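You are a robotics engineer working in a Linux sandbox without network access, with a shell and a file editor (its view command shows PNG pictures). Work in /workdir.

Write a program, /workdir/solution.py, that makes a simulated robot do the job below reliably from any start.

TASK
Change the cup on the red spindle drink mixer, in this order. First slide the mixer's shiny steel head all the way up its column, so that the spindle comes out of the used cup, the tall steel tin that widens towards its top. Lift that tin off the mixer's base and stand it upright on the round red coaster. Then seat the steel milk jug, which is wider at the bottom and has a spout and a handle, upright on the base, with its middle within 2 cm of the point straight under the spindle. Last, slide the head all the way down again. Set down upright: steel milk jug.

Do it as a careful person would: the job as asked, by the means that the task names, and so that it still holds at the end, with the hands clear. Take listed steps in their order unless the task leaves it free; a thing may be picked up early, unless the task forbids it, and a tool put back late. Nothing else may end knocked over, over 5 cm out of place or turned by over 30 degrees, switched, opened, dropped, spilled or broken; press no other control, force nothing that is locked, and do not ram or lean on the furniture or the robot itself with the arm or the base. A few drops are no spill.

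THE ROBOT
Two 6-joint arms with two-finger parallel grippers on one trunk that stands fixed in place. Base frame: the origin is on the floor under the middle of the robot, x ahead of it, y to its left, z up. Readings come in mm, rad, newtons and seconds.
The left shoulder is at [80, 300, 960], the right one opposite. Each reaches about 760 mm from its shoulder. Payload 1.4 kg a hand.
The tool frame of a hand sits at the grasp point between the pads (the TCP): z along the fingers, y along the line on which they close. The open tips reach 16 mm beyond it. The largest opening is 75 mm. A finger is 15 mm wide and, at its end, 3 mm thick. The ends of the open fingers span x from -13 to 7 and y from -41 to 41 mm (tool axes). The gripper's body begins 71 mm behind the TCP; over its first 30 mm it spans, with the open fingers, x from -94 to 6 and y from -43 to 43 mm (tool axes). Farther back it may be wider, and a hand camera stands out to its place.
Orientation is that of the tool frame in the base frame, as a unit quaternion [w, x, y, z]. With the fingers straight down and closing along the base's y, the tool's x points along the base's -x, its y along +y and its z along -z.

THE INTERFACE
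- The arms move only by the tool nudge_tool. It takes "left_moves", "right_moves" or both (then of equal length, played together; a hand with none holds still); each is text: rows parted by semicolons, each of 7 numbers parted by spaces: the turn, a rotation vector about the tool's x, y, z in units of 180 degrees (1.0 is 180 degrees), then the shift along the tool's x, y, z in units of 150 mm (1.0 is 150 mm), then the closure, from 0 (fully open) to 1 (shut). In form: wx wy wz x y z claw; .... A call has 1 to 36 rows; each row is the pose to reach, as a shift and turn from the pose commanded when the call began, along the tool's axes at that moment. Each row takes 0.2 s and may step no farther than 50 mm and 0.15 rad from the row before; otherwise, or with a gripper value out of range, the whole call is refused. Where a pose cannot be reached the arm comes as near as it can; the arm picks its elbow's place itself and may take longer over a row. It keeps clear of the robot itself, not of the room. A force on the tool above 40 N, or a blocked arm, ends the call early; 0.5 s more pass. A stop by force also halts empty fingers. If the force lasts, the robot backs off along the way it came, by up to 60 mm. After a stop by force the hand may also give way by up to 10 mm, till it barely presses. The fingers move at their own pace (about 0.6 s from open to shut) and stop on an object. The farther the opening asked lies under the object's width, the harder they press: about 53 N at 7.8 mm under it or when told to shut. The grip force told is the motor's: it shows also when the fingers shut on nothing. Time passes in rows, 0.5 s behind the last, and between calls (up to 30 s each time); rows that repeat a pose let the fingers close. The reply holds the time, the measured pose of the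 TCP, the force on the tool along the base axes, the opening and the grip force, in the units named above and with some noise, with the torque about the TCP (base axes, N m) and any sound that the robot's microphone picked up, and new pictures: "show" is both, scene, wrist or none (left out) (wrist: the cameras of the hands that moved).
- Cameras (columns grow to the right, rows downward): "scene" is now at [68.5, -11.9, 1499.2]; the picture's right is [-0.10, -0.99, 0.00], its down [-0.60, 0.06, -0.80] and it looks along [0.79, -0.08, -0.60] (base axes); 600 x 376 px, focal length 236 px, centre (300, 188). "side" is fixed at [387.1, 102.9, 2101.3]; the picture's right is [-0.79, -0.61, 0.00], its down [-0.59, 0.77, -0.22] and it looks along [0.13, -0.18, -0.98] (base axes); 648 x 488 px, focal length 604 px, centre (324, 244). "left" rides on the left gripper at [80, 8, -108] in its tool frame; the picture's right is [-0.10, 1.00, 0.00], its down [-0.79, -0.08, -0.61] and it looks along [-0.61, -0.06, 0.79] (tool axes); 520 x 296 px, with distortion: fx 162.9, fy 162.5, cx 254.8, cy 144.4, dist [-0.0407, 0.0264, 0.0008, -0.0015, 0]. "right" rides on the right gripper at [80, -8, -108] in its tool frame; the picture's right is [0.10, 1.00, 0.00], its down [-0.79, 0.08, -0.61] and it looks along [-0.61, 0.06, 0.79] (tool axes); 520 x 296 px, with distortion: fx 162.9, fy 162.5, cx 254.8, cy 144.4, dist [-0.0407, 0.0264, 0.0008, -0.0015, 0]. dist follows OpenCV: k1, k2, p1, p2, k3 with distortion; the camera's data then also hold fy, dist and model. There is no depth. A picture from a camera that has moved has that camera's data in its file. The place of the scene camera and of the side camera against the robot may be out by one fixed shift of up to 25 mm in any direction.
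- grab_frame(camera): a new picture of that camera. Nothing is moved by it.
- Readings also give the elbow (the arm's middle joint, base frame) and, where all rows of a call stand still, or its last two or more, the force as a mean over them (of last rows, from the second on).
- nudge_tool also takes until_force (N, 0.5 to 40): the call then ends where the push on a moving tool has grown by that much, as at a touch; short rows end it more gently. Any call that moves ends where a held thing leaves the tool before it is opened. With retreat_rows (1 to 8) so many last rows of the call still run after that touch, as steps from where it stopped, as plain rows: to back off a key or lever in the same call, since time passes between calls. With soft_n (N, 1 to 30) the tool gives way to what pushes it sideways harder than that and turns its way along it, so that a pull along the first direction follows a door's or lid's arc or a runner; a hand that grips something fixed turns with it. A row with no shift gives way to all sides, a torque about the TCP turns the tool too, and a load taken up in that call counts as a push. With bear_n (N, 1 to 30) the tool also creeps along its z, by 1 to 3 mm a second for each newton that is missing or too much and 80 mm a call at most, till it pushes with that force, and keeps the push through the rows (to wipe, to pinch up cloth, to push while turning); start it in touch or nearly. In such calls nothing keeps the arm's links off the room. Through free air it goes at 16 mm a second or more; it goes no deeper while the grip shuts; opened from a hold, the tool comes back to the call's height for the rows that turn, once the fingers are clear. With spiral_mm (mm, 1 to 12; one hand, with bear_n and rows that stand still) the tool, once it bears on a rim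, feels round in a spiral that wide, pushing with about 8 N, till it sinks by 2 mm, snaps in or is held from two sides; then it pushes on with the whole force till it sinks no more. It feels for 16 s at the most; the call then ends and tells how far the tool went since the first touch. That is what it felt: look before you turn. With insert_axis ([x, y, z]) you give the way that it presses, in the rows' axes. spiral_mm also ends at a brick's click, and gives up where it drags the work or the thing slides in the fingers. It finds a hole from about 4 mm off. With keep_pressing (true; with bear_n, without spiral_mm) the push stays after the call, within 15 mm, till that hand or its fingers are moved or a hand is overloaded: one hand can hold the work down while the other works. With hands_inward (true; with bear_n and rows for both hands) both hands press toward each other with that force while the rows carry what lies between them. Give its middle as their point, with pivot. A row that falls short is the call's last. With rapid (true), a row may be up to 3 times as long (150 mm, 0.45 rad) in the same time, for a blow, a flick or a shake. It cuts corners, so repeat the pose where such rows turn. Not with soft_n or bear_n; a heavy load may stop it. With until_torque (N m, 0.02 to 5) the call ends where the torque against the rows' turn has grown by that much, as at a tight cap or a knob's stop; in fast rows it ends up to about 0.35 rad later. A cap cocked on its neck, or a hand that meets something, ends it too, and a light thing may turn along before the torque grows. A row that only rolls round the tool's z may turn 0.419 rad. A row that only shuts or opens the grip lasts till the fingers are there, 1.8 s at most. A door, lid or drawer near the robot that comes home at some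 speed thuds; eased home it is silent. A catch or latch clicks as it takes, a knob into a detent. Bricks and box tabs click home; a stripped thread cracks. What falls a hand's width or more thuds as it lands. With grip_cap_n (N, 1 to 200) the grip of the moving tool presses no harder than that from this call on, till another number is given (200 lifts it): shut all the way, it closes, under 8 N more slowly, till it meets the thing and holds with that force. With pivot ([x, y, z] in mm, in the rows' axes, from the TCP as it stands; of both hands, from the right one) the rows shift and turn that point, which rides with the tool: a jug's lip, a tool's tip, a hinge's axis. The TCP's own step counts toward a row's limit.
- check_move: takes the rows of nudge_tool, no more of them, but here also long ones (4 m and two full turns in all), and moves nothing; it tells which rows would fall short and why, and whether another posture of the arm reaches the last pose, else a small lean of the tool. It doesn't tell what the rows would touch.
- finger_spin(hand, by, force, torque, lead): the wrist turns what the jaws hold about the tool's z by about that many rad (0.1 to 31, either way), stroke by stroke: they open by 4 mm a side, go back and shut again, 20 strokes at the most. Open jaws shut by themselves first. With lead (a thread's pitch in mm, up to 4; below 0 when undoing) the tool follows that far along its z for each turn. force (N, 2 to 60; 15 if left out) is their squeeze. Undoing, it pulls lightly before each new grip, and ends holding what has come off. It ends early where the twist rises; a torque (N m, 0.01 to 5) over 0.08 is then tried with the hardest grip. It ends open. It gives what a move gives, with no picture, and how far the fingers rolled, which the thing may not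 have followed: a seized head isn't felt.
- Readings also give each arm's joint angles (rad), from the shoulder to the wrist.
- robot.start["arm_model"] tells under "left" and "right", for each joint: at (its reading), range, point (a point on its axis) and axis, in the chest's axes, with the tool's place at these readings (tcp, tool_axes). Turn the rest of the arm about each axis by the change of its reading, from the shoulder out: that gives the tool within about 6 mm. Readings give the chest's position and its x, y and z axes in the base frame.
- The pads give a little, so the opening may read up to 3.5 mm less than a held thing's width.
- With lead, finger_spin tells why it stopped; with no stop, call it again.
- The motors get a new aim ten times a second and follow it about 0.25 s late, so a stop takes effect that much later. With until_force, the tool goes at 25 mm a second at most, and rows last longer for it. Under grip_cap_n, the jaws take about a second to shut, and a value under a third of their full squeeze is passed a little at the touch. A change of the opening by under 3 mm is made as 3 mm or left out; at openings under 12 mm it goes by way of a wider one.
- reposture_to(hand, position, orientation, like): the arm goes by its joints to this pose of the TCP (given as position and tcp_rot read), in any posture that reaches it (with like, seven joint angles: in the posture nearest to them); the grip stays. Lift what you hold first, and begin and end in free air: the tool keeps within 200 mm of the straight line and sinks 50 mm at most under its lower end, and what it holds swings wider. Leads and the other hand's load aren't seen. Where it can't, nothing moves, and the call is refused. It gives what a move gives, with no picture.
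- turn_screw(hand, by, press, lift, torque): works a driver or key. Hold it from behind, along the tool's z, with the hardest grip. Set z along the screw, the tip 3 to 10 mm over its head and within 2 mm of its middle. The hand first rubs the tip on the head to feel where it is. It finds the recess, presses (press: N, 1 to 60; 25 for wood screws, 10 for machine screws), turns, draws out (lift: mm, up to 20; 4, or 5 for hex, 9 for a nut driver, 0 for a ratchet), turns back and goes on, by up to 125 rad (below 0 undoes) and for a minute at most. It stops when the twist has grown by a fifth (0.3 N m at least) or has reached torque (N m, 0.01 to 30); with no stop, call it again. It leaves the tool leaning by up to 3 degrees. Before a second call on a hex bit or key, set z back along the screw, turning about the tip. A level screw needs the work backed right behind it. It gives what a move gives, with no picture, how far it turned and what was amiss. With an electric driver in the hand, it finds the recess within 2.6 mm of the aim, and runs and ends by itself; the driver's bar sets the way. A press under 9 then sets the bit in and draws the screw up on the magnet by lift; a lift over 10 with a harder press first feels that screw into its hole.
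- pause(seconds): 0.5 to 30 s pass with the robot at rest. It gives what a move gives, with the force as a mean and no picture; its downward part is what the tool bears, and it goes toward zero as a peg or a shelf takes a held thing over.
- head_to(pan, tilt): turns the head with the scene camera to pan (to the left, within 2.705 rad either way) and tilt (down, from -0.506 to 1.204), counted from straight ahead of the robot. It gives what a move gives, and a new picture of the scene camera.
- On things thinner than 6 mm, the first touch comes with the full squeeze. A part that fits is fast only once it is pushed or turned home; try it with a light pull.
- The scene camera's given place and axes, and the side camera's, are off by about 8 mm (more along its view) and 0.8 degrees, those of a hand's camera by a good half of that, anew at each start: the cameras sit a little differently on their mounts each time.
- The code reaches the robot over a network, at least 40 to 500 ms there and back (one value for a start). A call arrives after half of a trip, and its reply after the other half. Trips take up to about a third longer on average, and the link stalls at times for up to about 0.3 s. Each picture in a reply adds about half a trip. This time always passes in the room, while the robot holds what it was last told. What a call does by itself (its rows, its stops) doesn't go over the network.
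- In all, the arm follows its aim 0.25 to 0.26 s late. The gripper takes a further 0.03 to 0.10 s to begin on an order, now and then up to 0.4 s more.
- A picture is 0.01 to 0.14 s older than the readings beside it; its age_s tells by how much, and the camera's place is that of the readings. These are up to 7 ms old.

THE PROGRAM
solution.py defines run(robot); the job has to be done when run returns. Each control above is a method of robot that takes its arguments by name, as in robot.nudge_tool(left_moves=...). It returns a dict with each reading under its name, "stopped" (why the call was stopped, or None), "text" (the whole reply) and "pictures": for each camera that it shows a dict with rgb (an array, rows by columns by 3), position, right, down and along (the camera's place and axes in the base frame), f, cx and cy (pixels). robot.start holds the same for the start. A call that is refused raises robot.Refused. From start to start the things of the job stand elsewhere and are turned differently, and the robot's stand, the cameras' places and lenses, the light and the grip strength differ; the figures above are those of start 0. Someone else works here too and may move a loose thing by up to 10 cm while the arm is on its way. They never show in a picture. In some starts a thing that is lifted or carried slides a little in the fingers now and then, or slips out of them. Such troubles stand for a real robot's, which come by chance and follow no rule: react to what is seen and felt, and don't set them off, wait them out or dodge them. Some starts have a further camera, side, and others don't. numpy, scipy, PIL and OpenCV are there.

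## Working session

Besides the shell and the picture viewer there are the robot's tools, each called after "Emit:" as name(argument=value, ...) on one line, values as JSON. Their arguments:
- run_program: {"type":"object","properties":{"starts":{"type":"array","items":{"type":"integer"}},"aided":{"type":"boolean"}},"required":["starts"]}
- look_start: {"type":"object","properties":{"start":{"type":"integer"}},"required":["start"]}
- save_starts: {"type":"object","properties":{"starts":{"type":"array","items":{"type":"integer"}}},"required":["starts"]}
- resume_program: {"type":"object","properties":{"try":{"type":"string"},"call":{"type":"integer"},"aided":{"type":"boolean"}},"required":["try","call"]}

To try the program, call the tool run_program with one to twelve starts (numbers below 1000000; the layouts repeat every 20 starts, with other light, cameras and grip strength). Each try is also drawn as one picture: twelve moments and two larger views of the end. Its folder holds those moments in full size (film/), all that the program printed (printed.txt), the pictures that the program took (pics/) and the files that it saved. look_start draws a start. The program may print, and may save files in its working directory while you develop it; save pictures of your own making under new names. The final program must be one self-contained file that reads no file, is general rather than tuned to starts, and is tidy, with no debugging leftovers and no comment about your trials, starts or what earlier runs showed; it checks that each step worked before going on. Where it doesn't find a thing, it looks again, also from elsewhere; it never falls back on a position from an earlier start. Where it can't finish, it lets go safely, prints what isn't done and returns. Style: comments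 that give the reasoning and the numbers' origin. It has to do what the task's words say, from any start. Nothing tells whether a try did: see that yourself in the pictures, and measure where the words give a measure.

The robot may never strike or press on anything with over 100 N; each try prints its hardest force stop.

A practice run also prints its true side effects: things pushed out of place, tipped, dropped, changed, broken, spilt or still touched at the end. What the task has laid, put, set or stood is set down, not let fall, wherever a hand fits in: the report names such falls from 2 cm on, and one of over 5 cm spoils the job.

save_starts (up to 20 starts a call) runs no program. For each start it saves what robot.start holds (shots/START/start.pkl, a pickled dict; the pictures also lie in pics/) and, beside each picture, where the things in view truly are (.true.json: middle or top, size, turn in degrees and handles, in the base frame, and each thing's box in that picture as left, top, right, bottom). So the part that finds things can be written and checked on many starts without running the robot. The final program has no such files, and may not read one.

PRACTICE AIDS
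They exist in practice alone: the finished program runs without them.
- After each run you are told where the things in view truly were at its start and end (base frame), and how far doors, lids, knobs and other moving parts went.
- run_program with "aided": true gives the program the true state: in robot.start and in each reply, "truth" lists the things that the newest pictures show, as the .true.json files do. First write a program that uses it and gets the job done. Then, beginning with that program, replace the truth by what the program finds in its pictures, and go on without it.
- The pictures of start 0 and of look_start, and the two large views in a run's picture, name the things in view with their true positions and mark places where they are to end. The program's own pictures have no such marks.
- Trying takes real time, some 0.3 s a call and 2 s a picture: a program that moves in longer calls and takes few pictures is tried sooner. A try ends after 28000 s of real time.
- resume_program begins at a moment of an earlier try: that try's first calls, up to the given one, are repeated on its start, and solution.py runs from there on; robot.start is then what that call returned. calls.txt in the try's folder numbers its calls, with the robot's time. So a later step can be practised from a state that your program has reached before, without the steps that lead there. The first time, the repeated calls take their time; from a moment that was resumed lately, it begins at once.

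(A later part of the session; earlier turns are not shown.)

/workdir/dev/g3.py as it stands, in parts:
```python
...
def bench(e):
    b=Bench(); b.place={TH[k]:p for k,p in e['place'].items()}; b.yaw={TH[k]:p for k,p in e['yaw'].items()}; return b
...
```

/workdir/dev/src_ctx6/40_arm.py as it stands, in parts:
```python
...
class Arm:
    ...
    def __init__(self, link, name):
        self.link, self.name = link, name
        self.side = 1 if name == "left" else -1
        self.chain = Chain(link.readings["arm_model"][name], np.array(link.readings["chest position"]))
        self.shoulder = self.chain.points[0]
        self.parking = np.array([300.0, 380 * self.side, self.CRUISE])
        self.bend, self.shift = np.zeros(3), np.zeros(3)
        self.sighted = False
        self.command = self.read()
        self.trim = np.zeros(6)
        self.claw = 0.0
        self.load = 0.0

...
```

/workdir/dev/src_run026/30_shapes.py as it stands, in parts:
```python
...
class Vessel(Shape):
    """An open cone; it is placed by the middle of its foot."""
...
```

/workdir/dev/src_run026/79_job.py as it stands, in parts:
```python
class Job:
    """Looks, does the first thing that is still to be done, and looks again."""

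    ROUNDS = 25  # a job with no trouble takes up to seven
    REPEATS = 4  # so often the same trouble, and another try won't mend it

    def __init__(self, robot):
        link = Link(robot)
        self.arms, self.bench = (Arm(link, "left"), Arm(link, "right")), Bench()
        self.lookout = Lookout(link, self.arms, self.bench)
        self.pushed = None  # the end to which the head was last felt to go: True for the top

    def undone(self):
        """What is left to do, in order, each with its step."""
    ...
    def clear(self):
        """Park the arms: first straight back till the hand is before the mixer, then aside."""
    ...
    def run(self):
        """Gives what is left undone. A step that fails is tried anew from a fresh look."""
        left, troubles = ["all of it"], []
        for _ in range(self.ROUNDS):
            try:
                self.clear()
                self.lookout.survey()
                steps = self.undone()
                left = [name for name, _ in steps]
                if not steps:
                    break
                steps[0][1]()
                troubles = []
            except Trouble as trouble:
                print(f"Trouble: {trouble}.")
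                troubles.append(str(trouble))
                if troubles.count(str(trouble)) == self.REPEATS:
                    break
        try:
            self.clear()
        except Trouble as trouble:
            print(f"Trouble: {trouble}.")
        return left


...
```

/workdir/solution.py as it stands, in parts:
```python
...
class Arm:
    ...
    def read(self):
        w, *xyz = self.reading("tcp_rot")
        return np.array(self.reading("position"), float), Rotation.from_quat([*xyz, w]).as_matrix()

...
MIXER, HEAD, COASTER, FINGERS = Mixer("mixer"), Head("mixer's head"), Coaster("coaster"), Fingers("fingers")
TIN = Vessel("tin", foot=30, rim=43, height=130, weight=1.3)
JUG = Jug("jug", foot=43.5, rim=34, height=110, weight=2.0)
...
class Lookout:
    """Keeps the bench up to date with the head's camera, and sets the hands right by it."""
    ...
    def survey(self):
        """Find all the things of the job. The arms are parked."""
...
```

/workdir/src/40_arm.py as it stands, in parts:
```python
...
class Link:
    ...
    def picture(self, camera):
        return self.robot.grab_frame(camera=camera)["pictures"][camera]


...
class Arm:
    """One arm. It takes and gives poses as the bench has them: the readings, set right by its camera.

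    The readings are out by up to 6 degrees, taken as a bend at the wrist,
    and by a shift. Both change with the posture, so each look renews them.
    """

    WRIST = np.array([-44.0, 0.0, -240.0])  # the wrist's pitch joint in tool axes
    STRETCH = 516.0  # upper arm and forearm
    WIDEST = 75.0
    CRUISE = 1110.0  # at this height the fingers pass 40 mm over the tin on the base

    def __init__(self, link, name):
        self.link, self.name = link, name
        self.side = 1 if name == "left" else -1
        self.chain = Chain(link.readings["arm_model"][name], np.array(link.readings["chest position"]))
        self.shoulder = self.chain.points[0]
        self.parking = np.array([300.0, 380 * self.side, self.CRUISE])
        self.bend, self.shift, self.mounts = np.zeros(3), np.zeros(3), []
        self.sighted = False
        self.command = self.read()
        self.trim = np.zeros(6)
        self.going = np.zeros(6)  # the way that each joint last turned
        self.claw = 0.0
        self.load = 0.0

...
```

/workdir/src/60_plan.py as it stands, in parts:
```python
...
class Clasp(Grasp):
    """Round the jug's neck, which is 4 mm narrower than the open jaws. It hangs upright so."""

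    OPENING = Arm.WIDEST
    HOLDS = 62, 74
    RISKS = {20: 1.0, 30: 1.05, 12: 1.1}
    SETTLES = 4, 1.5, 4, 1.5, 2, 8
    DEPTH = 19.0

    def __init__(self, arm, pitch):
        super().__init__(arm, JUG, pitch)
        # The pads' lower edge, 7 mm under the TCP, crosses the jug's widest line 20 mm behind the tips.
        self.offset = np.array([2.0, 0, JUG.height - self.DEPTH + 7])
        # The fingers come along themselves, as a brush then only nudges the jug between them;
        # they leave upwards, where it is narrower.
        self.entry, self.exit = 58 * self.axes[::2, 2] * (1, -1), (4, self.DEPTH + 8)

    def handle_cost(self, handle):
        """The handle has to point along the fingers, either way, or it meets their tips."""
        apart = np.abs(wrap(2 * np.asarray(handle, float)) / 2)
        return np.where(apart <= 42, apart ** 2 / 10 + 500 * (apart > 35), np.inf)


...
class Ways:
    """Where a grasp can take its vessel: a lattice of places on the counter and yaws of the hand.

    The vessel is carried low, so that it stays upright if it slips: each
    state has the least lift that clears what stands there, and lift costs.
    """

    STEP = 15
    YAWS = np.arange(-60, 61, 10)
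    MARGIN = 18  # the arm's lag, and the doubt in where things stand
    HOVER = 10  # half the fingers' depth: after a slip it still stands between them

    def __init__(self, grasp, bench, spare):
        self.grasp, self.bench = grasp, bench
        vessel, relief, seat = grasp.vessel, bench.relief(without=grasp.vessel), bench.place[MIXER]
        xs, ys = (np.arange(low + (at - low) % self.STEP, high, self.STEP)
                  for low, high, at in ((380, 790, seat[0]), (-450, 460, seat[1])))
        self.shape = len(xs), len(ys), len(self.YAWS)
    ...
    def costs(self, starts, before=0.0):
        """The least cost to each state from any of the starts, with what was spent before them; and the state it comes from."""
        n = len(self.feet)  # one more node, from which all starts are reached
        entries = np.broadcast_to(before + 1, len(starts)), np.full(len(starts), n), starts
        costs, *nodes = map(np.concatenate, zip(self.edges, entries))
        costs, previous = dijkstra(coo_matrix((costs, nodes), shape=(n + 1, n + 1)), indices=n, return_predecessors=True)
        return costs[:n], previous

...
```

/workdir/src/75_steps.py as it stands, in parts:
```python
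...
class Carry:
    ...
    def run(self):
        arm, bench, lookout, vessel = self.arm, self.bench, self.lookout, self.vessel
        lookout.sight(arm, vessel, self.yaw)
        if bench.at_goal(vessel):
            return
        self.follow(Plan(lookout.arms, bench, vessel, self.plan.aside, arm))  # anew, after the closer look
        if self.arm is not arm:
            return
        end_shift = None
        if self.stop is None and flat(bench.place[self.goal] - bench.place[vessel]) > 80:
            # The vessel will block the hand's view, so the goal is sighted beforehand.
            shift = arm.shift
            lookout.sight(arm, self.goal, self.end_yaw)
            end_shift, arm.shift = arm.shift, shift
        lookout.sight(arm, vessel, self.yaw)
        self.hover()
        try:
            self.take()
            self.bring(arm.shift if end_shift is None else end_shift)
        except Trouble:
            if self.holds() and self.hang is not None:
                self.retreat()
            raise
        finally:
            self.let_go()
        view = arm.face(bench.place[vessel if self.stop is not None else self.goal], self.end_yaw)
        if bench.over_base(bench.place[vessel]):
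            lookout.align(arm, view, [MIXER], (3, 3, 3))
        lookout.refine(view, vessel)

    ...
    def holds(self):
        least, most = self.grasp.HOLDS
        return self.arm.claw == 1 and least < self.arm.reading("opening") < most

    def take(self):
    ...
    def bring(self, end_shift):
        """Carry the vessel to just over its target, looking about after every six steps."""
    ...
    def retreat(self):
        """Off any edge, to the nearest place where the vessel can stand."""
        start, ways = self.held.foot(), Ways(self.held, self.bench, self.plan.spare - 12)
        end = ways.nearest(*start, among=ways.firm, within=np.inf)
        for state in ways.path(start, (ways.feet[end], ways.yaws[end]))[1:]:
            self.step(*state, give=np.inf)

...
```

```bash
cd /workdir; cat src/50_bench.py src/70_lookout.py
```

```text
COUNTER = 900.0  # the bench's frame has the counter here; each camera is shifted to agree
MIXER, HEAD, COASTER, FINGERS = Mixer("mixer"), Head("mixer's head"), Coaster("coaster"), Fingers("fingers")
TIN = Vessel("tin", foot=30, rim=43, height=130, weight=1.3)
JUG = Jug("jug", foot=43.5, rim=34, height=110, weight=2.0)
GOALS = {TIN: COASTER, JUG: MIXER}
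BASE_HEIGHT = -Mixer.BASE[2][0]


class Relief:
    """How high things stand over the counter, on a grid of 5 mm."""

    ORIGIN, CELL, SIZE = np.array([100.0, -700.0]), 5.0, (200, 280)

    def __init__(self, edge, ends):
        self.edge, self.ends = edge, ends
        self.top = np.zeros(self.SIZE, np.float32)
        self.points = grid(*map(range, self.SIZE)).reshape(*self.SIZE, 2) * self.CELL + self.ORIGIN
        self._grown = {}

    def near(self, place, radius):
        return flat(self.points - place[:2]) <= radius

    def box(self, place, yaw, xs, ys):
        x, y = np.moveaxis((self.points - place[:2]) @ spin(yaw)[:2, :2], -1, 0)
        return (x >= xs[0]) & (x <= xs[1]) & (y >= ys[0]) & (y <= ys[1])

    def add(self, cells, height):
        self.top = np.maximum(self.top, np.float32(height) * cells)

    def highest(self, places, radius):
        """The greatest height within a radius of each place."""
        n = max(int(round(radius / self.CELL)), 0)
        if n not in self._grown:
            self._grown[n] = cv2.dilate(self.top, cv2.getStructuringElement(cv2.MORPH_ELLIPSE, (2 * n + 1,) * 2))
        cells = np.clip(np.round((places[:, :2] - self.ORIGIN) / self.CELL), 0, np.subtract(self.SIZE, 1))
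        return self._grown[n][tuple(cells.astype(int).T)]

    def on_counter(self, places, margin):
        x, y, _ = places.T
        return (x > self.edge + margin) & (y > self.ends[0] + margin) & (y < self.ends[1] - margin)


class Bench:
    """Where the things of the job are, and how to find them in a picture."""

    SEARCHED = grid(np.arange(390, 900, 6), span(540, 6), [COUNTER])  # all that the arms can reach
    # A thing in plain view scores 0.3 to 0.5, the best of the clutter about 0.2, a given empty place under 0.1.
    CLEAR, LIKELY, FAINT = 0.26, 0.18, 0.12
    TURNS = np.arange(0, 360, 6)

    def __init__(self):
        self.place, self.yaw = {}, dict.fromkeys((MIXER, HEAD, COASTER, TIN, JUG), 0.0)
        self.edge = None
        self.doubt = 4
        self.belief = np.zeros(len(self.TURNS))  # for each turn of the jug from its noted yaw

    def head_lift(self):
        return round(self.place[HEAD][2] - self.place[MIXER][2])

    def set_lift(self, lift):
        """Pictures tell the head's lift within 10 mm; near an end of its travel it is taken to be there."""
        end = 0.0 if lift < Head.TRAVEL / 2 else Head.TRAVEL
        self.place[HEAD] = self.place[MIXER] + (end if abs(lift - end) < 15 else lift) * UP

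    def at_goal(self, vessel):
        """The tin has to stand wholly on the coaster. The jug may be 20 mm off, less the camera's doubt.

        The jug has two middles, its body's and that with the handle: both count.
        """
        off = self.place[vessel] - self.place[GOALS[vessel]]
        if vessel is TIN:
            return flat(off) < Coaster.RADIUS - TIN.foot
        return max(flat(off), flat(off + Jug.MIDDLE * heading(self.yaw[JUG]))) < 20 - self.doubt

    def supposing(self, vessel, place, turned=0):
        """A copy, to plan with, in which a vessel stands elsewhere."""
        other = copy.copy(self)
        other.place, other.yaw = {**self.place, vessel: place}, {**self.yaw, vessel: self.yaw[vessel] + turned}
        return other

    def from_seat(self, places):
        return (places - self.place[MIXER]) @ spin(self.yaw[MIXER])

    def over_base(self, places):
        x, y, _ = np.moveaxis(self.from_seat(places), -1, 0)
        return (x > Mixer.BASE[0][0]) & (x < Mixer.BASE[0][1]) & (np.abs(y) < Mixer.BASE[1][1])

    def grounded(self, thing, places):
        """The places at the height where the thing would rest there."""
        rise = np.where(self.over_base(places), BASE_HEIGHT, 0.0)
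        if thing is COASTER:
            rise = rise + Coaster.THICK
        elif COASTER in self.place:
            rise = rise + Coaster.THICK * (flat(places - self.place[COASTER]) < Coaster.RADIUS)
        return places * (1, 1, 0) + (COUNTER + rise[..., None]) * UP

    def firm(self, vessel, places):
        """Whether a vessel would stand on one level there, with 8 mm to spare."""
        around = places[..., None, :] + (vessel.foot + 8) * heading(np.arange(0, 360, 30))
        return np.ptp(self.grounded(vessel, around)[..., 2], axis=-1) == 0

    def hull(self, vessel):
        return self.place[vessel] + vessel.hull() @ spin(self.yaw[vessel]).T

    def without_vessels(self, view):
        """To look for the coaster in: the vessels mirror its red, and one may stand on it."""
        return view.without(*[self.hull(vessel) for vessel in (TIN, JUG) if vessel in self.place])

    def find_mixer(self, view):
        """Place, yaw and score of the mixer; its height is left free, as that shows the camera's own."""
        guesses = grid(np.arange(400, 950, 10), span(600, 10), [COUNTER + BASE_HEIGHT], span(60, 15))
        # Points on the base's corners and the column, which a vessel on the seat hides only in part.
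        probes = np.array([(-55, -55, 0), (-55, 55, 0), (20, -65, 0), (20, 65, 0), (80, 0, 150), (80, 0, 200)])
        pixels = view.project(guesses[:, None, :3] + probes @ spin(guesses[:, 3]).swapaxes(1, 2))
        guesses = guesses[view.sample(view.redness(), pixels).mean(1) > 0.45]
        if not len(guesses):
            return None, 0.0, 0.0
        rough, _ = search(lambda x, blur: MIXER.fit(view, x[:, :3], spin(x[:, 3]), blur), guesses, (4, 4, 0, 2), 2)
        axes = sight_axes(view, rough[:3] + 60 * UP)
        x, score = search(lambda x, blur: MIXER.fit(view, rough[:3] + x[:, :3] @ axes, spin(x[:, 3]), blur),
                          grid(span(64, 8), span(12, 4), span(12, 4), rough[3] + span(4, 4)), (4, 2, 2, 1), 1)
        return rough[:3] + x[:3] @ axes, x[3], score

    def find_edge(self, view):
        """The counter's front: the first long edge across the picture, coming from the mixer."""
        seat = self.place[MIXER]
        xs = seat[0] - np.arange(100, 400, 2)
        lines = grid(xs, seat[1] + np.arange(0, 600, 10), [COUNTER]).reshape(len(xs), -1, 3)
        match, _ = view.match(lines, heading(90.0))
        found = np.flatnonzero(match.mean(1) > 0.4)
        return xs[found[0]] if len(found) else xs[0]

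    def find_lift(self, view):
        """How far up the head is, and the score of that."""
        seat, turned = self.place[MIXER], spin(self.yaw[MIXER])
        x, score = search(lambda x, blur: HEAD.fit(view, seat + x, turned, blur),
                          grid([0], span(3, 3), np.arange(-6, Head.TRAVEL + 9, 3)), (0, 1, 2), 1)
        return x[2], score

    def find(self, view, thing, around=None, radius=0):
        """Place and score of a loose thing: within a radius of a place, or anywhere."""
        places = self.SEARCHED
        if around is not None:
            step = min(radius / 4, 5)
            places = around + grid(span(radius, step), span(radius, step), [0])
        x, y, _ = self.from_seat(places).T
        places = self.grounded(thing, places[(np.abs(y) > 100) | (x < (-100 if thing is COASTER else 45)) | (x > 160)])
        if thing is COASTER:
            view = self.without_vessels(view)
            red = view.sample(view.redness(), view.project(places[:, None] + 35 * heading(np.arange(0, 360, 30))))
            places = places[red.mean(1) > 0.15]
        else:
            other = TIN if thing is JUG else JUG
            if other in self.place:
                places = places[flat(places - self.place[other]) > TIN.foot + JUG.foot - 10]
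        if not len(places):
            return None, 0.0
        shape = JUG.body if thing is JUG else thing
        place, score = search(lambda x, blur: shape.fit(view, x, np.eye(3), blur), places, (2, 2, 0))
        if thing is not JUG:
            return place, score
        x, score = search(lambda x, blur: JUG.fit(view, x[:, :3], spin(x[:, 3]), blur),
                          np.r_[place, 0] + grid(span(3, 3), span(3, 3), [0], self.TURNS), (2, 2, 0, 4), 0.7)
        return x[:3], score

    def see_handle(self, view, place):
        """Note which way the jug at this place is turned.

        From before it the body hides the handle, and the spout may pass for
        it. So earlier pictures count too, as much as two good ones (0.03 each)
        at most, and allowing for some 20 degrees that it has turned since.
        """
        x = grid(self.yaw[JUG] + self.TURNS, span(2, 2), span(2, 2), [0])
        scores = JUG.fit(view, place + x[:, 1:], spin(x[:, 0]), 0.7).reshape(len(self.TURNS), -1).max(1)
        drift = 0.01 * (wrap(self.TURNS[:, None] - self.TURNS) / 20) ** 2
        belief = scores + np.maximum((self.belief - drift).max(1), -0.06)
        best = np.argmax(belief)
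        self.yaw[JUG] = wrap(self.yaw[JUG] + self.TURNS[best])
        self.belief = np.roll(belief - belief[best], -best)

    def note(self, view, thing, place):
        self.place[thing] = place
        if thing is JUG:
            self.see_handle(view, place)

    def displacement(self, view, things, doubt):
        """How far from their places things show in a picture (one shift for all), and the score there.

        Doubt is the spread to expect, in mm: along the line of sight, across it, and up.
        """
        first = things[0]
        axes = sight_axes(view, self.place[first] + (Head.BAR if first is HEAD else 60 * UP))
        if first is COASTER:
            view = self.without_vessels(view)

        def fit(x, blur):
            return sum(t.fit(view, self.place[t] + x @ axes, spin(self.yaw[t]), blur) for t in things)

        guesses = grid(*[span(2.5 * d, step) for d, step in zip(doubt, (8, 4, 4))])
        x, _ = search(lambda x, blur: fit(x, blur) - 0.01 * ((x / doubt) ** 2).sum(1), guesses, (3, 2, 2))
        return x @ axes, fit(x[None], 0)[0]

    def overhead(self):
        """Points up the raised spindle and head, and the radius at each: agitator, shaft, handle."""
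        z = Head.TIP + np.arange(0, 250, 10)
        radii = np.select([z < Head.TIP + 25, z < Head.PROFILE[0][1]], [Head.AGITATOR, 4], 6 - Head.BAR[0])
        return self.place[MIXER] + (z[:, None] + Head.TRAVEL) * UP, radii

    def relief(self, without):
        # The counter is known to reach only as far to the sides as the job's things stand.
        ys = [place[1] for place in self.place.values()]
        relief = Relief(self.edge, (min(ys) - Mixer.BASE[1][1], max(ys) + Mixer.BASE[1][1]))
        seat, yaw = self.place[MIXER], self.yaw[MIXER]
        # The back of the counter, from the column on, is where the bar's other things stand; some are
        # glass and hardly show. So all of it counts as a tumbler high, save where the job's things are.
        back = relief.box(seat, yaw, (70, 900), (-900, 900))
        back &= ~relief.box(seat, yaw, (0, Mixer.COLUMN[0][0]), Mixer.BASE[1])
        for place in self.place[COASTER], self.place[TIN], self.place[JUG] + 35 * heading(self.yaw[JUG]):
            back &= ~relief.near(place, 70)
        relief.add(back, 90)
        relief.add(relief.box(seat, yaw, *Mixer.BASE[:2]), BASE_HEIGHT)
        relief.add(relief.box(seat, yaw, *Mixer.COLUMN[:2]), 600)
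        # A foot that hangs too low would ride up on the base, but push the coaster: so that counts as twice as thick.
        relief.add(relief.near(self.place[COASTER], Coaster.RADIUS), 2 * Coaster.THICK)
        for vessel in (TIN, JUG):
            if vessel is not without:
                cells = relief.near(self.place[vessel], vessel.reach)
                if vessel is JUG:
                    cells |= relief.box(self.place[JUG], self.yaw[JUG], (-45, Jug.HANDLE[:, 0].max()), (-14, 14))
                relief.add(cells, vessel.height + self.place[vessel][2] - COUNTER)
        return relief


class Lookout:
    """Keeps the bench up to date with the head's camera, and sets the hands right by it."""

    GAZES = (0.0, 0.68), (-0.4, 0.75), (0.4, 0.75)  # pan and tilt; the first shows the raised head too
    MOVED = 15  # the head's camera places things within 8 mm

    def __init__(self, link, arms, bench):
        self.link, self.arms, self.bench = link, arms, bench
        self.errors = {}

    def scene(self, gaze):
        """The head's picture, levelled by the room's edges and shifted to agree on the mixer; None without it."""
        bench = self.bench
        view = View(self.link.call("head_to", pan=gaze[0], tilt=gaze[1])["pictures"]["scene"])
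        if gaze in self.errors:
            level, shift = self.errors[gaze]
            view.axes = view.axes @ level
        else:
            found = view.room_turn(np.radians(grid(*[span(2, 2)] * 3)))
            level = np.eye(3) if found is None else turn(found)
            view.axes = view.axes @ level
            if MIXER in bench.place:
                shift, score = bench.displacement(view, [MIXER], (8, 6, 6))
            else:
                seat, yaw, score = bench.find_mixer(view)
            if score < 0.2:
                return None
            if MIXER not in bench.place:
                shift = (seat[2] - COUNTER - BASE_HEIGHT) * UP
                bench.place[MIXER] = seat - shift
                bench.yaw[MIXER] = bench.yaw[HEAD] = yaw
            self.errors[gaze] = level, shift
        view.eye = view.eye - shift
        return view

    def views(self):
        """Pictures from more and more places: the head's gazes, then each hand's."""
        for gaze in self.GAZES:
            view = self.scene(gaze)
            if view is not None:
                yield view
        if MIXER in self.bench.place:
            for arm in self.arms:
                for y in (250, 0):
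                    yield arm.face(np.array([self.bench.place[MIXER][0] - 80, y * arm.side, COUNTER]), 0)
                arm.park()

    def spot(self, view, thing, radius=None):
        """Whether the view shows the thing: still in its place, or clearly in another, which is then noted."""
        bench = self.bench
        known, stayed = bench.place.get(thing), 0.0
        if known is not None:
            place, score = bench.find(view, thing, known, 12)
            stayed = score if score and flat(place - known) <= self.MOVED else 0.0
            if thing is JUG and stayed > Bench.CLEAR and not radius:
                bench.see_handle(view, place)
        place, score = bench.find(view, thing, known, radius) if radius else bench.find(view, thing)
        if score > max(Bench.CLEAR, stayed + 0.05) and (known is None or flat(place - known) > self.MOVED):
            bench.note(view, thing, place)
            return True
        # The tin hides most of the coaster that it stands on.
        covered = thing is COASTER and known is not None and flat(bench.place.get(TIN, 0) - known) < Coaster.RADIUS
        return stayed > Bench.FAINT or covered

    def survey(self):
        """Find all the things of the job. The arms are parked."""
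        bench, missing, seen = self.bench, [HEAD, TIN, JUG, COASTER], []
        for view in self.views():
            seen.append(view)
            if bench.edge is None:
                bench.edge = bench.find_edge(view)
            if HEAD in missing:
                lift, score = bench.find_lift(view)
                if score > 0.08:
                    bench.set_lift(lift)
                    missing.remove(HEAD)
            missing = [thing for thing in missing if thing is HEAD or not self.spot(view, thing)]
            if not missing:
                return
        if not seen or HEAD in missing:
            raise Trouble("no picture shows the mixer with its head")
        # Where no picture shows a thing clearly, the best of them has to do; a closer look comes before any grasp.
        for thing in missing:
            view, place, score = max(((view, *bench.find(view, thing)) for view in seen), key=lambda found: found[2])
            if score < Bench.LIKELY:
                raise Trouble(f"no picture shows the {thing.name}")
            bench.note(view, thing, place)

    def watch(self, arm, held):
        """With a vessel in hand: whether another loose thing has been moved."""
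        view = self.scene(self.GAZES[0])
        if view is None:
            return False
        view = view.without(*arm.hulls(), self.bench.hull(held))
        things = [thing for thing in (TIN, JUG, COASTER) if thing is not held]
        before = [self.bench.place[thing] for thing in things]
        for thing in things:
            self.spot(view, thing, 110)
        return any(flat(self.bench.place[thing] - place) > 0 for thing, place in zip(things, before))

    def align(self, arm, view, things, doubt):
        """Set an arm right by things that its picture shows. Doubt is as in Bench.displacement."""
        bench, thing = self.bench, things[0]
        shift, score = bench.displacement(view, things, doubt)
        gone = score < Bench.FAINT
        if thing not in (MIXER, HEAD):
            place, elsewhere = bench.find(view, thing, bench.place[thing], 110)
            gone = gone or (elsewhere > score + 0.05 and flat(place - shift - bench.place[thing]) > self.MOVED)
            if gone:
                del bench.place[thing]
        if gone:
            raise Trouble(f"the {arm.name} hand's camera doesn't show the {thing.name} where it stood")
        arm.correct(view, shift)

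    def align_held(self, arm, vessel, foot, axes):
        """Set an arm right by the vessel that it holds: the head's camera sees that and the goal alike."""
        view = self.scene(self.GAZES[0])
        if view is None:
            return
        view = view.without(*arm.hulls())
        shift, score = search(lambda x, blur: vessel.fit(view, foot + x, axes, blur) - 0.01 * (flat(x) / 5.5) ** 2,
                              grid(span(15, 3), span(12, 3), [0]), (2, 2, 0), blur=0.7, starts=3)
        if score > 0.04:  # the hand hides half of it or more, so this is no surer than the arm's own look
            arm.shift = arm.shift - shift / 2

    def sight(self, arm, thing, yaw):
        """Face a thing and set the arm right by it; for one on the mixer's base, by the mixer."""
        bench = self.bench
        view = arm.face(bench.place[thing], yaw)
        # Unsighted, the arm and the head's camera disagree by up to 40 mm; from posture to posture, by 10.
        doubt = (10, 8, 7) if arm.sighted else (16, 16, 14)
        if bench.over_base(bench.place[thing]):
            self.align(arm, view, [MIXER], doubt)
            for vessel in (TIN, JUG):
                before = bench.place[vessel]
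                if bench.over_base(before):
                    self.refine(view, vessel)
                    # Pictures that differ by little show the same place, and their mean is nearer to it.
                    if flat(bench.place[vessel] - before) < 25:
                        bench.place[vessel] = (bench.place[vessel] + before) / 2
            return
        if thing is JUG:
            place, score = bench.find(view, JUG, bench.place[JUG], 30)
            if score > Bench.LIKELY:
                bench.see_handle(view, place)
        self.align(arm, view, [thing], doubt)

    def refine(self, view, vessel):
        """Take a vessel's place from a hand's picture."""
        bench = self.bench
        expected = bench.place.pop(vessel)
        place, score = bench.find(view, vessel, expected, 45)
        if score < Bench.FAINT or (score < Bench.LIKELY and flat(place - expected) > self.MOVED):
            raise Trouble(f"the hand's camera doesn't show the {vessel.name} where it should stand")
        bench.note(view, vessel, place)
```

```bash
cd /workdir; cat src/10_base.py src/20_view.py src/30_shapes.py
```

```text
import copy

import cv2
import numpy as np
from scipy.optimize import least_squares
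from scipy.sparse import coo_matrix
from scipy.sparse.csgraph import dijkstra
from scipy.spatial.transform import Rotation

UP = np.array([0.0, 0.0, 1.0])


def unit(v):
    v = np.asarray(v, float)
    return v / np.linalg.norm(v, axis=-1, keepdims=True)


def turn(rotvec):
    return Rotation.from_rotvec(rotvec).as_matrix()


def turn_between(a, b):
    """Rotation vector (base axes) that takes orientation a to b."""
    return Rotation.from_matrix(b @ a.T).as_rotvec()


def heading(degrees):
    """Level unit vector, counted from straight ahead to the left."""
    a = np.radians(degrees)
    return np.stack([np.cos(a), np.sin(a), 0 * a], -1)


def spin(degrees):
    """Rotation about the plumb line; for an array of angles, one each."""
    return turn(np.radians(degrees)[..., None] * UP)


def flat(v):
    """Level length of a vector."""
    return np.hypot(v[..., 0], v[..., 1])


def bearing(v):
    return np.degrees(np.arctan2(v[..., 1], v[..., 0]))


def wrap(degrees):
    return (degrees + 180) % 360 - 180


def attitude(yaw, pitch, roll=0.0):
    """Tool axes for fingers that point along yaw and pitch degrees down.

    With no roll they close level and the hand's camera hangs underneath.
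    """
    z = np.cos(np.radians(pitch)) * heading(yaw) - np.sin(np.radians(pitch)) * UP
    y = heading(yaw + 90)
    return np.column_stack([np.cross(y, z), y, z]) @ turn(UP * np.radians(roll))


def grid(*axes):
    """All combinations of the given values, one a row."""
    return np.stack(np.meshgrid(*axes, indexing="ij"), -1).reshape(-1, len(axes)).astype(float)


def span(half, step):
    n = int(round(half / step))
    return np.arange(-n, n + 1) * float(step)


class View:
    """A picture with its camera, and the picture's edges."""

    def __init__(self, picture):
        self.rgb = np.ascontiguousarray(picture["rgb"], np.uint8)
        self.eye = np.array(picture["position"], float)
        self.axes = np.array([picture[k] for k in ("right", "down", "along")], float)
        self.f = np.array([picture["f"], picture.get("fy", picture["f"])], float)
        # The camera's data count from the picture's corner, arrays from the first pixel's middle.
        self.centre = np.array([picture["cx"], picture["cy"]], float) - 0.5
        self.dist = np.array(picture.get("dist", np.zeros(5)), float)
        self.hidden = np.zeros(self.rgb.shape[:2], np.uint8)
        self._fields = {}

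    def project(self, points):
        """Pixels of points; those behind or far beside the camera land off the picture."""
        c = (points - self.eye) @ self.axes.T
        depth = np.maximum(c[..., 2], 1e-3)
        x, y = np.clip(c[..., 0] / depth, -3, 3), np.clip(c[..., 1] / depth, -3, 3)
        if self.dist.any():
            k1, k2, p1, p2, k3 = self.dist
            rr = x * x + y * y
            gain = 1 + rr * (k1 + rr * (k2 + rr * k3))
            x, y = (x * gain + 2 * p1 * x * y + p2 * (rr + 2 * x * x),
                    y * gain + p1 * (rr + 2 * y * y) + 2 * p2 * x * y)
        return np.stack([x, y], -1) * self.f + self.centre

    def rays(self, pixels):
        slopes = ((np.asarray(pixels, float) - self.centre) / self.f).reshape(-1, 1, 2)
        slopes = cv2.undistortPoints(slopes, np.eye(3), self.dist)[:, 0]
        return np.column_stack([slopes, np.ones(len(slopes))]) @ self.axes

    def sample(self, image, pixels):
        """Values of an image of the picture's size at pixels; zero off it."""
        listed = pixels.reshape(-1, 2).astype(np.float32)
        rows = np.pad(listed, ((0, -len(listed) % 1024), (0, 0))).reshape(-1, 1024, 2)
        values = cv2.remap(image, rows, None, cv2.INTER_LINEAR)
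        values = values.reshape((-1,) + image.shape[2:])[:len(listed)]
        return values.reshape(pixels.shape[:-1] + image.shape[2:])

    def without(self, *clouds):
        """This view with the hull of each cloud of points left out."""
        view = copy.copy(self)
        mask = np.zeros_like(self.hidden)
        for cloud in clouds:
            cv2.fillConvexPoly(mask, cv2.convexHull(self.project(cloud).astype(np.int32)), 1)
        view.hidden, view._fields = self.hidden | cv2.dilate(mask, np.ones((7, 7), np.uint8)), {}
        return view

    def edges(self, blur):
        """Edge direction as a doubled angle (cos, sin), of length 1 on any clear edge.

        Steel mirrors its surroundings, so neither the sign nor the size of
        the contrast along its outline is known; only the direction counts.
        """
        if ("edge", blur) not in self._fields:
            smooth = cv2.GaussianBlur(self.rgb.astype(np.float32), (0, 0), 0.7)
            gx = cv2.Sobel(smooth, cv2.CV_32F, 1, 0) / 8
            gy = cv2.Sobel(smooth, cv2.CV_32F, 0, 1) / 8
            xx, yy, xy = (gx * gx).mean(2), (gy * gy).mean(2), (gx * gy).mean(2)
            # Slopes under 3 grey levels a pixel are grain and the stone's mottle.
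            scale = cv2.dilate(xx + yy, np.ones((3, 3))) + 3.0 ** 2
            field = np.dstack([xx - yy, 2 * xy]) / scale[..., None]
            field[self.hidden > 0] = 0
            self._fields["edge", blur] = cv2.GaussianBlur(field, (0, 0), blur) if blur else field
        return self._fields["edge", blur]

    def redness(self):
        """1 on red paint, 0 on all else: under warm light the stone's (R-G)/(R+G) stays below 0.2."""
        red, green, blue = np.moveaxis(cv2.GaussianBlur(self.rgb.astype(np.float32), (0, 0), 0.7), -1, 0)
        other = np.maximum(green, blue)
        return np.clip(((red - other) / (red + other + 10) - 0.2) / 0.15, 0, 1)

    def red_slopes(self, blur):
        """Which way it gets redder; of length 1 on the border of red paint."""
        if ("red", blur) not in self._fields:
            red = cv2.GaussianBlur(self.redness(), (0, 0), 1.0 + blur)
            field = np.dstack([cv2.Sobel(red, cv2.CV_32F, 1, 0), cv2.Sobel(red, cv2.CV_32F, 0, 1)])
            field[self.hidden > 0] = 0
            self._fields["red", blur] = field * np.float32((1.0 + blur) * 3.1 / 8)
        return self._fields["red", blur]

    def match(self, points, tangents, blur=0, red=False):
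        """For each outline point: 1 on an edge that runs with it, -1 on one across it.

        With red, half of that goes by whether red lies to the tangent's left.
        Also tells which of the points are in sight.
        """
        pixels = self.project(points)
        d = self.project(points + tangents) - pixels
        dx, dy = np.moveaxis(d / (np.linalg.norm(d, axis=-1, keepdims=True) + 1e-9), -1, 0)
        e = self.sample(self.edges(blur), pixels)
        score = e[..., 0] * (dy * dy - dx * dx) - e[..., 1] * 2 * dx * dy
        if red:
            e = self.sample(self.red_slopes(blur), pixels)
            score = (score + e[..., 0] * dy - e[..., 1] * dx) / 2
        return score, self.sample(1 - self.hidden, pixels)

    def room_turn(self, guesses):
        """Rotation vector of the room's axes as this camera has them.

        Walls, tiles and furniture are plumb and square, so most straight
        edges run along one of three axes. Gives None unless 150 pixels of
        edge bear the answer out on two axes (two fix a rotation).
        """
        grey = cv2.GaussianBlur(cv2.cvtColor(self.rgb, cv2.COLOR_RGB2GRAY), (0, 0), 0.8)
        lines = cv2.createLineSegmentDetector(scale=1.0).detect(grey)[0]
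        if lines is None:
            return None
        a, b = lines[:, 0, :2], lines[:, 0, 2:]
        length = np.linalg.norm(a - b, axis=1)
        keep = (length > 12) & (self.sample(self.hidden, (a + b) / 2) == 0)
        if keep.sum() < 10:
            return None
        a, b, length = self.rays(a[keep]), self.rays(b[keep]), length[keep]
        normal, middle = unit(np.cross(a, b)), unit(a + b)

        def misfit(rotvec):
            room = turn(rotvec)
            return np.abs(normal @ room) / np.sqrt(1.02 - (middle @ room) ** 2)

        votes = (np.exp(-(misfit(guesses).min(-1) / 0.035) ** 2) * length).sum(-1)
        best = guesses[np.argmax(votes)]
        for width in (0.03, 0.02):
            best = least_squares(lambda w: misfit(w).min(-1) * np.sqrt(length / 20), best,
                                 loss="arctan", f_scale=width).x
        off = misfit(best)
        support = [length[(off.min(1) < 0.025) & (off.argmin(1) == k)].sum() for k in range(3)]
        return best if sorted(support)[1] > 150 else None



class Shape:
    """A thing known by its outline. Sizes are in mm, measured in pictures against known places."""

    red = False

    def __init__(self, name):
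        self.name = name

    def outline(self, eye):
        """Points, tangents and weights of the outline, for eyes (rows) in the thing's own axes."""
        raise NotImplementedError

    def fit(self, view, places, turns, blur=0):
        """How well the outline lies on the picture's edges, for each place and rotation matrix.

        A whole outline weighs about 100. Chance edges give up to 0.1, so that
        is taken off; what is hidden or off the picture counts for nothing.
        """
        turns = np.broadcast_to(turns, (len(places), 3, 3))
        scores = []
        for k in range(0, len(places), 4000):  # in batches, to bound the memory
            place, back = places[k:k + 4000], turns[k:k + 4000].swapaxes(1, 2)
            points, tangents, weights = self.outline(np.einsum("nij,nj->ni", back, view.eye - place))
            match, seen = view.match(points @ back + place[:, None], tangents @ back, blur, self.red)
            scores.append(((match - 0.1 * seen) * weights).sum(-1) / 100)
        return np.concatenate(scores)


def joined(eye, *parts):
    """One outline from parts, each (points, tangents, the part's weight in all)."""
    points = [np.broadcast_to(p, (len(eye),) + p.shape[-2:]) for p, _, _ in parts]
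    tangents = [np.broadcast_to(t, p.shape) for p, (_, t, _) in zip(points, parts)]
    weights = [np.broadcast_to(w / p.shape[1], p.shape[:2]) for p, (_, _, w) in zip(points, parts)]
    return np.concatenate(points, 1), np.concatenate(tangents, 1), np.concatenate(weights, 1)


def facing(eye, radius):
    """The eyes' bearing from an upright axis, and half the arc that they see of a circle round it."""
    distance = np.hypot(eye[:, 0:1], eye[:, 1:2])
    half = np.degrees(np.arccos(np.clip(radius / distance, -0.95, 0.95)))
    return np.degrees(np.arctan2(eye[:, 1:2], eye[:, 0:1])), half


def flanks(eye, low, high, weight):
    """The two sides of an upright cone between two (radius, height)."""
    slope = (high[0] - low[0]) / (high[1] - low[1])
    toward, half = facing(eye, low[0] + slope * (eye[:, 2:] - low[1]))
    radius, z = np.linspace(low, high, 18)[1:-1].T[..., None]
    return [(radius * out + z * UP, out * slope + UP, weight / 2)
            for out in (heading(toward - half), heading(toward + half))]


def wire(corners, weight, count=16):
    """Points along a bent line."""
    corners = np.asarray(corners, float)
    at = np.linspace(0, len(corners) - 1, count + 2)[1:-1]
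    steps = np.diff(corners, axis=0)[at.astype(int)]
    return corners[at.astype(int)] + steps * (at % 1)[:, None], unit(steps), weight


def tube(eye, line, radius):
    """The two sides of a round bar along a line (points, tangents, weight)."""
    points, tangents, weight = line
    aside = radius * unit(np.cross(points - eye[:, None], tangents))
    return [(points + aside, tangents, weight / 2), (points - aside, tangents, weight / 2)]


class Vessel(Shape):
    """An open cone; it is placed by the middle of its foot."""

    def __init__(self, name, foot, rim, height, weight):
        super().__init__(name)
        self.foot, self.rim, self.height, self.weight = foot, rim, height, weight
        self.reach = max(foot, rim)

    def radius(self, z):
        return self.foot + (self.rim - self.foot) * z / self.height

    def lip(self, around):
        return self.rim * heading(around) + self.height * UP

    def hull(self):
        around = np.arange(0, 360, 20)
        return np.vstack([self.lip(around), self.foot * heading(around)])

    def parts(self, eye, flank_weight=40):
        toward, half = facing(eye, self.radius(eye[:, 2:]))
        # From below the rim its far half is hidden; the near half then counts twice.
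        around = toward + np.where(eye[:, 2:] > self.height, 180.0, half) * (np.arange(40) - 19.5) / 20
        foot = toward + half * np.linspace(-0.9, 0.9, 16)
        return [(self.lip(around), self.lip(around + 1) - self.lip(around - 1), 100 - 1.5 * flank_weight),
                (self.foot * heading(foot), heading(foot + 90), flank_weight / 2),
                *flanks(eye, (self.foot, 0), (self.rim, self.height), flank_weight)]

    def outline(self, eye):
        return joined(eye, *self.parts(eye))


class Jug(Vessel):
    """Its handle, a bent strap, points along its own x; its spout the other way."""

    HANDLE = np.array([(37, 0, 97), (56, 0, 96), (71, 0, 84), (75, 0, 72), (67, 0, 47), (57, 0, 38), (43, 0, 29)])
    STRAP, SPOUT, SPOUT_ARC = 10.0, 10.0, 48.0
    MIDDLE = 16.0  # from the body's axis to the middle of the whole, handle included

    def __init__(self, name, **sizes):
        super().__init__(name, **sizes)
        self.body = Vessel(name, **sizes)  # to search with while its yaw is unknown

    def lip(self, around):
        out = self.rim + self.SPOUT * np.maximum(1 - np.abs(wrap(around - 180)) / self.SPOUT_ARC, 0) ** 2
        return out[..., None] * heading(around) + self.height * UP

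    def outline(self, eye):
        points, tangents, _ = wire(self.HANDLE, 0)
        points = np.vstack([points + (0, self.STRAP, 0), points - (0, self.STRAP, 0)])
        # The handle counts only against the background: before the body, mirror images mimic it.
        sight = eye[:, None] - points
        along = -(points[:, :2] * sight[..., :2]).sum(-1) / flat(sight) ** 2
        low, high = ((z - points[:, 2]) / (sight[..., 2] + 1e-6) for z in (0, self.height))
        nearest = points + np.clip(along, np.minimum(low, high), np.maximum(low, high))[..., None] * sight
        clear = flat(nearest) > self.radius(nearest[..., 2]) + 2
        # The flanks mirror the counter and often vanish against it, so they count for less.
        return joined(eye, *self.parts(eye, 28), (points, np.tile(tangents, (2, 1)), 25 * clear))


class Coaster(Shape):
    """Placed by the middle of its top. A light ring parts its red into a disc and a border."""

    red = True
    RADIUS, THICK = 50.0, 5.0
    RED_RADII = 38.5, 47.5

    def outline(self, eye):
        around = np.arange(0, 360, 10)
        return joined(eye, *[(r * heading(around), heading(around + 90), 50) for r in self.RED_RADII])


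class Mixer(Shape):
    """The red base and column, placed by the seat: the base's top under the spindle."""

    red = True
    BASE = (-70, 138), (-79, 79), (-20, 0)
    COLUMN = (80, 132), (-32, 32), (-8, 237)
    ROUND = 8.5
    FRONT = 3

    def outline(self, eye):
        parts = []
        for box in (self.BASE, self.COLUMN):
            box = np.array(box) + (self.ROUND, -self.ROUND)
            for axis, i, j in grid(range(3), (0, 1), (0, 1)).astype(int):
                along, a, b = np.roll(np.eye(3), -axis, 0)
                ends = box[axis][:, None] * along + (a @ box[:, i]) * a + (b @ box[:, j]) * b
                # The base's front is the one edge that tells the range well, so it counts thrice.
                front = (ends[:, 0] < 0).all() and axis == 1
                points, _, length = wire(ends, np.ptp(box[axis]) / 13 * (self.FRONT if front else 1), 8)
                # An edge is on the outline where the eye sees just one of its two faces.
                one, two = ((eye - points[0]) @ face > 0 for face in (a * (2 * i - 1), b * (2 * j - 1)))
                way = (one.astype(float) - two)[:, None, None] * (2 * i - 1) * (2 * j - 1) * along
                if way.any():
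                    out = np.cross(way, eye[:, None] - points)
                    out /= np.linalg.norm(out, axis=-1, keepdims=True) + 1e-9
                    parts.append((points + self.ROUND * out, way, length * (one != two)[:, None]))
        return joined(eye, *parts)


class Head(Shape):
    """The mixer's steel head with its handle, placed by the seat plus its lift."""

    PROFILE = [(22, 240), (44, 262), (44, 342), (20, 365)]  # radius and height
    BAR = np.array([-70.0, 0.0, 300.0])
    BAR_HALF = 30
    TIP, AGITATOR = 46.0, 13.0  # the spindle's end: its height and its radius
    TRAVEL = 120.0

    def outline(self, eye):
        parts = []
        for low, high in zip(self.PROFILE, self.PROFILE[1:]):
            parts += flanks(eye, low, high, np.hypot(*np.subtract(high, low)) / 2)
        bar = wire([self.BAR - (0, self.BAR_HALF, 0), self.BAR + (0, self.BAR_HALF, 0)], 30)
        return joined(eye, *parts, *tube(eye, bar, 6))


class Fingers(Shape):
    """The wide open fingers as their own hand's camera sees them, in tool axes."""

    BACK = np.array([(7, 39.9, 14), (7, 42.6, -5), (7, 49.2, -25), (7, 59.3, -48)])
    TOP = np.array([(-6.8, 37.5, 12), (-15.3, 37.5, 2), (-27.3, 37.5, -15), (-37.7, 37.5, -32)])

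    def outline(self, eye):
        return joined(eye, *[wire(edge * (1, side, 1), 25, 24) for edge in (self.BACK, self.TOP) for side in (-1, 1)])


def sight_axes(view, point):
    """Axes along the line of sight, across it and up: a picture is least sure along the first."""
    along = unit(point - view.eye)
    across = unit(np.cross(UP, along))
    return np.array([along, across, np.cross(along, across)])


def climb(score, start, steps, rounds=4):
    """The best parameters near start: a pattern search that halves its steps."""
    best, steps = np.array(start, float), np.array(steps, float)
    pattern = grid(*[(0, -1, 1) if step else (0,) for step in steps])
    for _ in range(rounds):
        for _ in range(12):
            values = score(best + pattern * steps)
            k = int(np.argmax(values))
            best = best + pattern[k] * steps
            if k == 0:
                break
        steps = steps / 2
    return best, float(values[k])


def search(score, guesses, steps, blur=1.5, starts=6):
    """The best parameters and their score: the guesses are ranked on blurred edges, then refined."""
    order = np.argsort(-score(guesses, blur))
    picks = []
    for k in order[:300]:
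        if len(picks) < starts and all((np.abs(guesses[k] - p) > 2.5 * np.array(steps)).any() for p in picks):
            picks.append(guesses[k])
    return max((climb(lambda x: score(x, 0), pick, steps, 3) for pick in picks), key=lambda found: found[1])
```

```bash
cd /workdir; cp -r src dev/src_run028; python3 - <<'E'
import re
p='src/75_steps.py'; s=open(p).read()
old='''            self.take()
            self.bring(arm.shift if end_shift is None else end_shift)
        except Trouble:
            if self.holds() and self.hang is not None:
                self.retreat()
            raise
        finally:
'''
new='''            self.take()
            try:
                self.bring(arm.shift if end_shift is None else end_shift)
            except Trouble:
                if self.holds():
                    self.retreat()
                raise
        finally:
'''
assert old in s; open(p,'w').write(s.replace(old,new))
p='src/79_job.py'; s=open(p).read()
old=s[s.index('    ROUNDS = 25'):s.index('    def __init__')]
s=s.replace(old,'''    ROUNDS = 30  # a job with no trouble takes up to seven
    REPEATS = 4  # so often the same trouble with nothing moved, and another try won't mend it

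''')
old=s[s.index('        left, troubles = ["all of it"], []'):s.index('            except Trouble as trouble:\n                print(f"Trouble: {trouble}.")\n                troubles.append')]
s=s.replace(old,'''        left, troubles, stood = ["all of it"], [], np.inf
        for _ in range(self.ROUNDS):
            try:
                self.clear()
                self.lookout.survey()
                places = np.array([self.bench.place[thing] for thing in (HEAD, TIN, JUG)])
                if np.abs(places - stood).max() > Lookout.MOVED:
                    troubles, stood = [], places
                steps = self.undone()
                left = [name for name, _ in steps]
                if not steps:
                    break
                steps[0][1]()
''')
open(p,'w').write(s)
E
cat dev/build.sh; dev/build.sh; head -30 solution.py; tail -42 solution.py; awk 'length>120' solution.py | wc -l; awk 'length>120{print FILENAME": "FNR": "length}' src/*; python3 -m pyflakes solution.py 2>&1 | head
```

```text
#!/bin/bash
# build.sh [extra files]
cd /workdir; cat src/*.py "$@" > solution.py; python3 -m py_compile solution.py
import copy

import cv2
import numpy as np
from scipy.optimize import least_squares
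from scipy.sparse import coo_matrix
from scipy.sparse.csgraph import dijkstra
from scipy.spatial.transform import Rotation

UP = np.array([0.0, 0.0, 1.0])


def unit(v):
    v = np.asarray(v, float)
    return v / np.linalg.norm(v, axis=-1, keepdims=True)


def turn(rotvec):
    return Rotation.from_rotvec(rotvec).as_matrix()


def turn_between(a, b):
    """Rotation vector (base axes) that takes orientation a to b."""
    return Rotation.from_matrix(b @ a.T).as_rotvec()


def heading(degrees):
    """Level unit vector, counted from straight ahead to the left."""
    a = np.radians(degrees)
    return np.stack([np.cos(a), np.sin(a), 0 * a], -1)
        """Park the arms: first straight back till the hand is before the mixer, then aside."""
        for arm in self.arms:
            place, axes = arm.pose()
            if place[2] < COUNTER + 30:
                # The hands start low before the counter's edge.
                arm.travel((place + (-40, 0, 150), attitude(0, 75)))
                arm.park()
            elif flat(place - arm.parking) > 50:
                front = self.bench.place[MIXER][0] - 170 if MIXER in self.bench.place else place[0]
                arm.travel((np.array([min(place[0], front), place[1], max(place[2], Arm.CRUISE)]), axes))
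                arm.park()

    def run(self):
        """Gives what is left undone. A step that fails is tried anew from a fresh look."""
        left, troubles, stood = ["all of it"], [], np.inf
        for _ in range(self.ROUNDS):
            try:
                self.clear()
                self.lookout.survey()
                places = np.array([self.bench.place[thing] for thing in (HEAD, TIN, JUG)])
                if np.abs(places - stood).max() > Lookout.MOVED:
                    troubles, stood = [], places
                steps = self.undone()
                left = [name for name, _ in steps]
                if not steps:
                    break
                steps[0][1]()
            except Trouble as trouble:
                print(f"Trouble: {trouble}.")
                troubles.append(str(trouble))
                if troubles.count(str(trouble)) == self.REPEATS:
                    break
        try:
            self.clear()
        except Trouble as trouble:
            print(f"Trouble: {trouble}.")
        return left


def run(robot):
    left = Job(robot).run()
    print("Not done: " + "; ".join(left) + "." if left else "Done.")
2
src/60_plan.py: 233: 128
src/60_plan.py: 237: 121
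python3.13: No module named pyflakes
```

```bash
cd /workdir; python3 - <<'E'
def sub(p,*pairs):
    s=open(p).read()
    for a,b in pairs:
        assert s.count(a)==1,(p,a,s.count(a))
        s=s.replace(a,b)
    open(p,'w').write(s)
sub('src/10_base.py',('import copy\n','''"""Changes the cup on the drink mixer: head up, tin onto the coaster, jug under the spindle, head down.

Things are found by fitting their outlines to the edges in a picture. Before
each step the head's camera surveys the bench. The working hand's camera then
sets that arm right, as the soft arms' readings are out by 2 cm or so. Vessels
are carried just over what they pass, in short steps, so that one that slips
lands upright; where no arm reaches both ends of the way, the vessel is stood
down between them and taken anew. After any trouble, what is held is set down
and the job goes on from a fresh survey.

Lengths are in mm and forces in N; yaws and pitches are in degrees, rotation
vectors and joint angles in rad. A pose is (place, axes) in the base frame.
"""

import copy
'''))
sub('src/30_shapes.py',
('    STRAP, SPOUT, SPOUT_ARC = 10.0, 10.0, 48.0\n','    STRAP = 10.0  # half its width\n    SPOUT, SPOUT_ARC = 10.0, 48.0  # how far it stands out, and half the arc of the rim that it takes up\n'),
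('''    BASE = (-70, 138), (-79, 79), (-20, 0)
''','''    BASE = (-70, 138), (-79, 79), (-20, 0)  # the extent of each box in x, y and z
'''),
('    ROUND = 8.5\n    FRONT = 3\n','    ROUND = 8.5  # the radius of their edges\n'),
('(self.FRONT if front else 1)','(3 if front else 1)'),
('    BAR = np.array([-70.0, 0.0, 300.0])\n','    BAR = np.array([-70.0, 0.0, 300.0])  # the middle of the handle\'s bar, which lies across\n'),
)
sub('src/40_arm.py',
('    WIDEST = 75.0\n','    WIDEST = 75.0  # the jaws\' largest opening\n'),
('''        self.bend, self.shift, self.mounts = np.zeros(3), np.zeros(3), []
''','''        self.bend, self.shift = np.zeros(3), np.zeros(3)
        self.mounts = []  # each picture's word on where the camera sits
'''),
('''        self.trim = np.zeros(6)
        self.going =''','''        self.trim = np.zeros(6)  # the shift and turn by which the command leads, to make up for the lag
        self.going ='''),
)
sub('src/50_bench.py',
('TIN = Vessel("tin", foot=30,','# Radii and heights are taken from pictures, the weights from the force that the hand reads on lifting.\nTIN = Vessel("tin", foot=30,'),
('(200, 280)\n','(200, 280)  # wider than the arms reach\n'),
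('''        self.edge = None
        self.doubt = 4
''','''        self.edge = None  # the x of the counter's front
        self.doubt = 4  # how far a hand's picture may misplace the jug against the mixer
'''),
)
sub('src/60_plan.py',
('    DEPTH = 19.0\n','    DEPTH = 19.0  # under the rim, where the cone is 71 mm wide\n'),
('    STEP = 15\n    YAWS = np.arange(-60, 61, 10)\n','    STEP = 15  # half the tin\'s foot radius, so a step can\'t drag it over\n    YAWS = np.arange(-60, 61, 10)\n'),
('''        """The least cost to each state from any of the starts, with what was spent before them; and the state it comes from."""
''','''        """For each state: the least cost from any start, with what was spent before it; and the state before."""
'''),
('''        costs, previous = dijkstra(coo_matrix((costs, nodes), shape=(n + 1, n + 1)), indices=n, return_predecessors=True)
''','''        graph = coo_matrix((costs, nodes), shape=(n + 1, n + 1))
        costs, previous = dijkstra(graph, indices=n, return_predecessors=True)
'''),
)
E
dev/build.sh; python3 - <<'E'
import ast,re,collections
s=open('/workdir/solution.py').read()
t=ast.parse(s)
names=collections.Counter(re.findall(r'[A-Za-z_][A-Za-z_0-9]*',re.sub(r'#.*','',s)))
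for n in ast.walk(t):
    if isinstance(n,(ast.FunctionDef,ast.ClassDef)) and names[n.name]<2: print('unused def',n.name)
    if isinstance(n,ast.Name) and isinstance(n.ctx,ast.Store) and names[n.id]<2: print('unused var',n.id,n.lineno)
    if isinstance(n,ast.Attribute) and isinstance(n.ctx,ast.Store) and names[n.attr]<2: print('unused attr',n.attr,n.lineno)
for f in ast.walk(t):
    if isinstance(f,ast.FunctionDef):
        st={n.id for n in ast.walk(f) if isinstance(n,ast.Name) and isinstance(n.ctx,ast.Store)}|{a.arg for a in f.args.args}
        ld={n.id for n in ast.walk(f) if isinstance(n,ast.Name) and isinstance(n.ctx,ast.Load)}
        u=st-ld-{'_','self'}
        if u: print('unused local',f.name,u)
E
grep -n "FRONT" -r src dev/log.py; (time python3 dev/t2.py 9) 2>&1 | tail -8 | cut -c1-200
```

```text
unused local outline {'eye'}
unused local settling {'opening'}
9 M670,-240 J561,-35 C664,266 | jug r+0 p20 10>20 640,-75 h10 n0/6 | tin r-1 p35 -10>30 565,30 h30 n10/26 | tin l+1 p35 -30>0 - h20 n0/17 | jug r+0 p20 10>10 - h30 n11/12 109s

real	1m53.317s
user	1m12.408s
sys	0m9.089s
```

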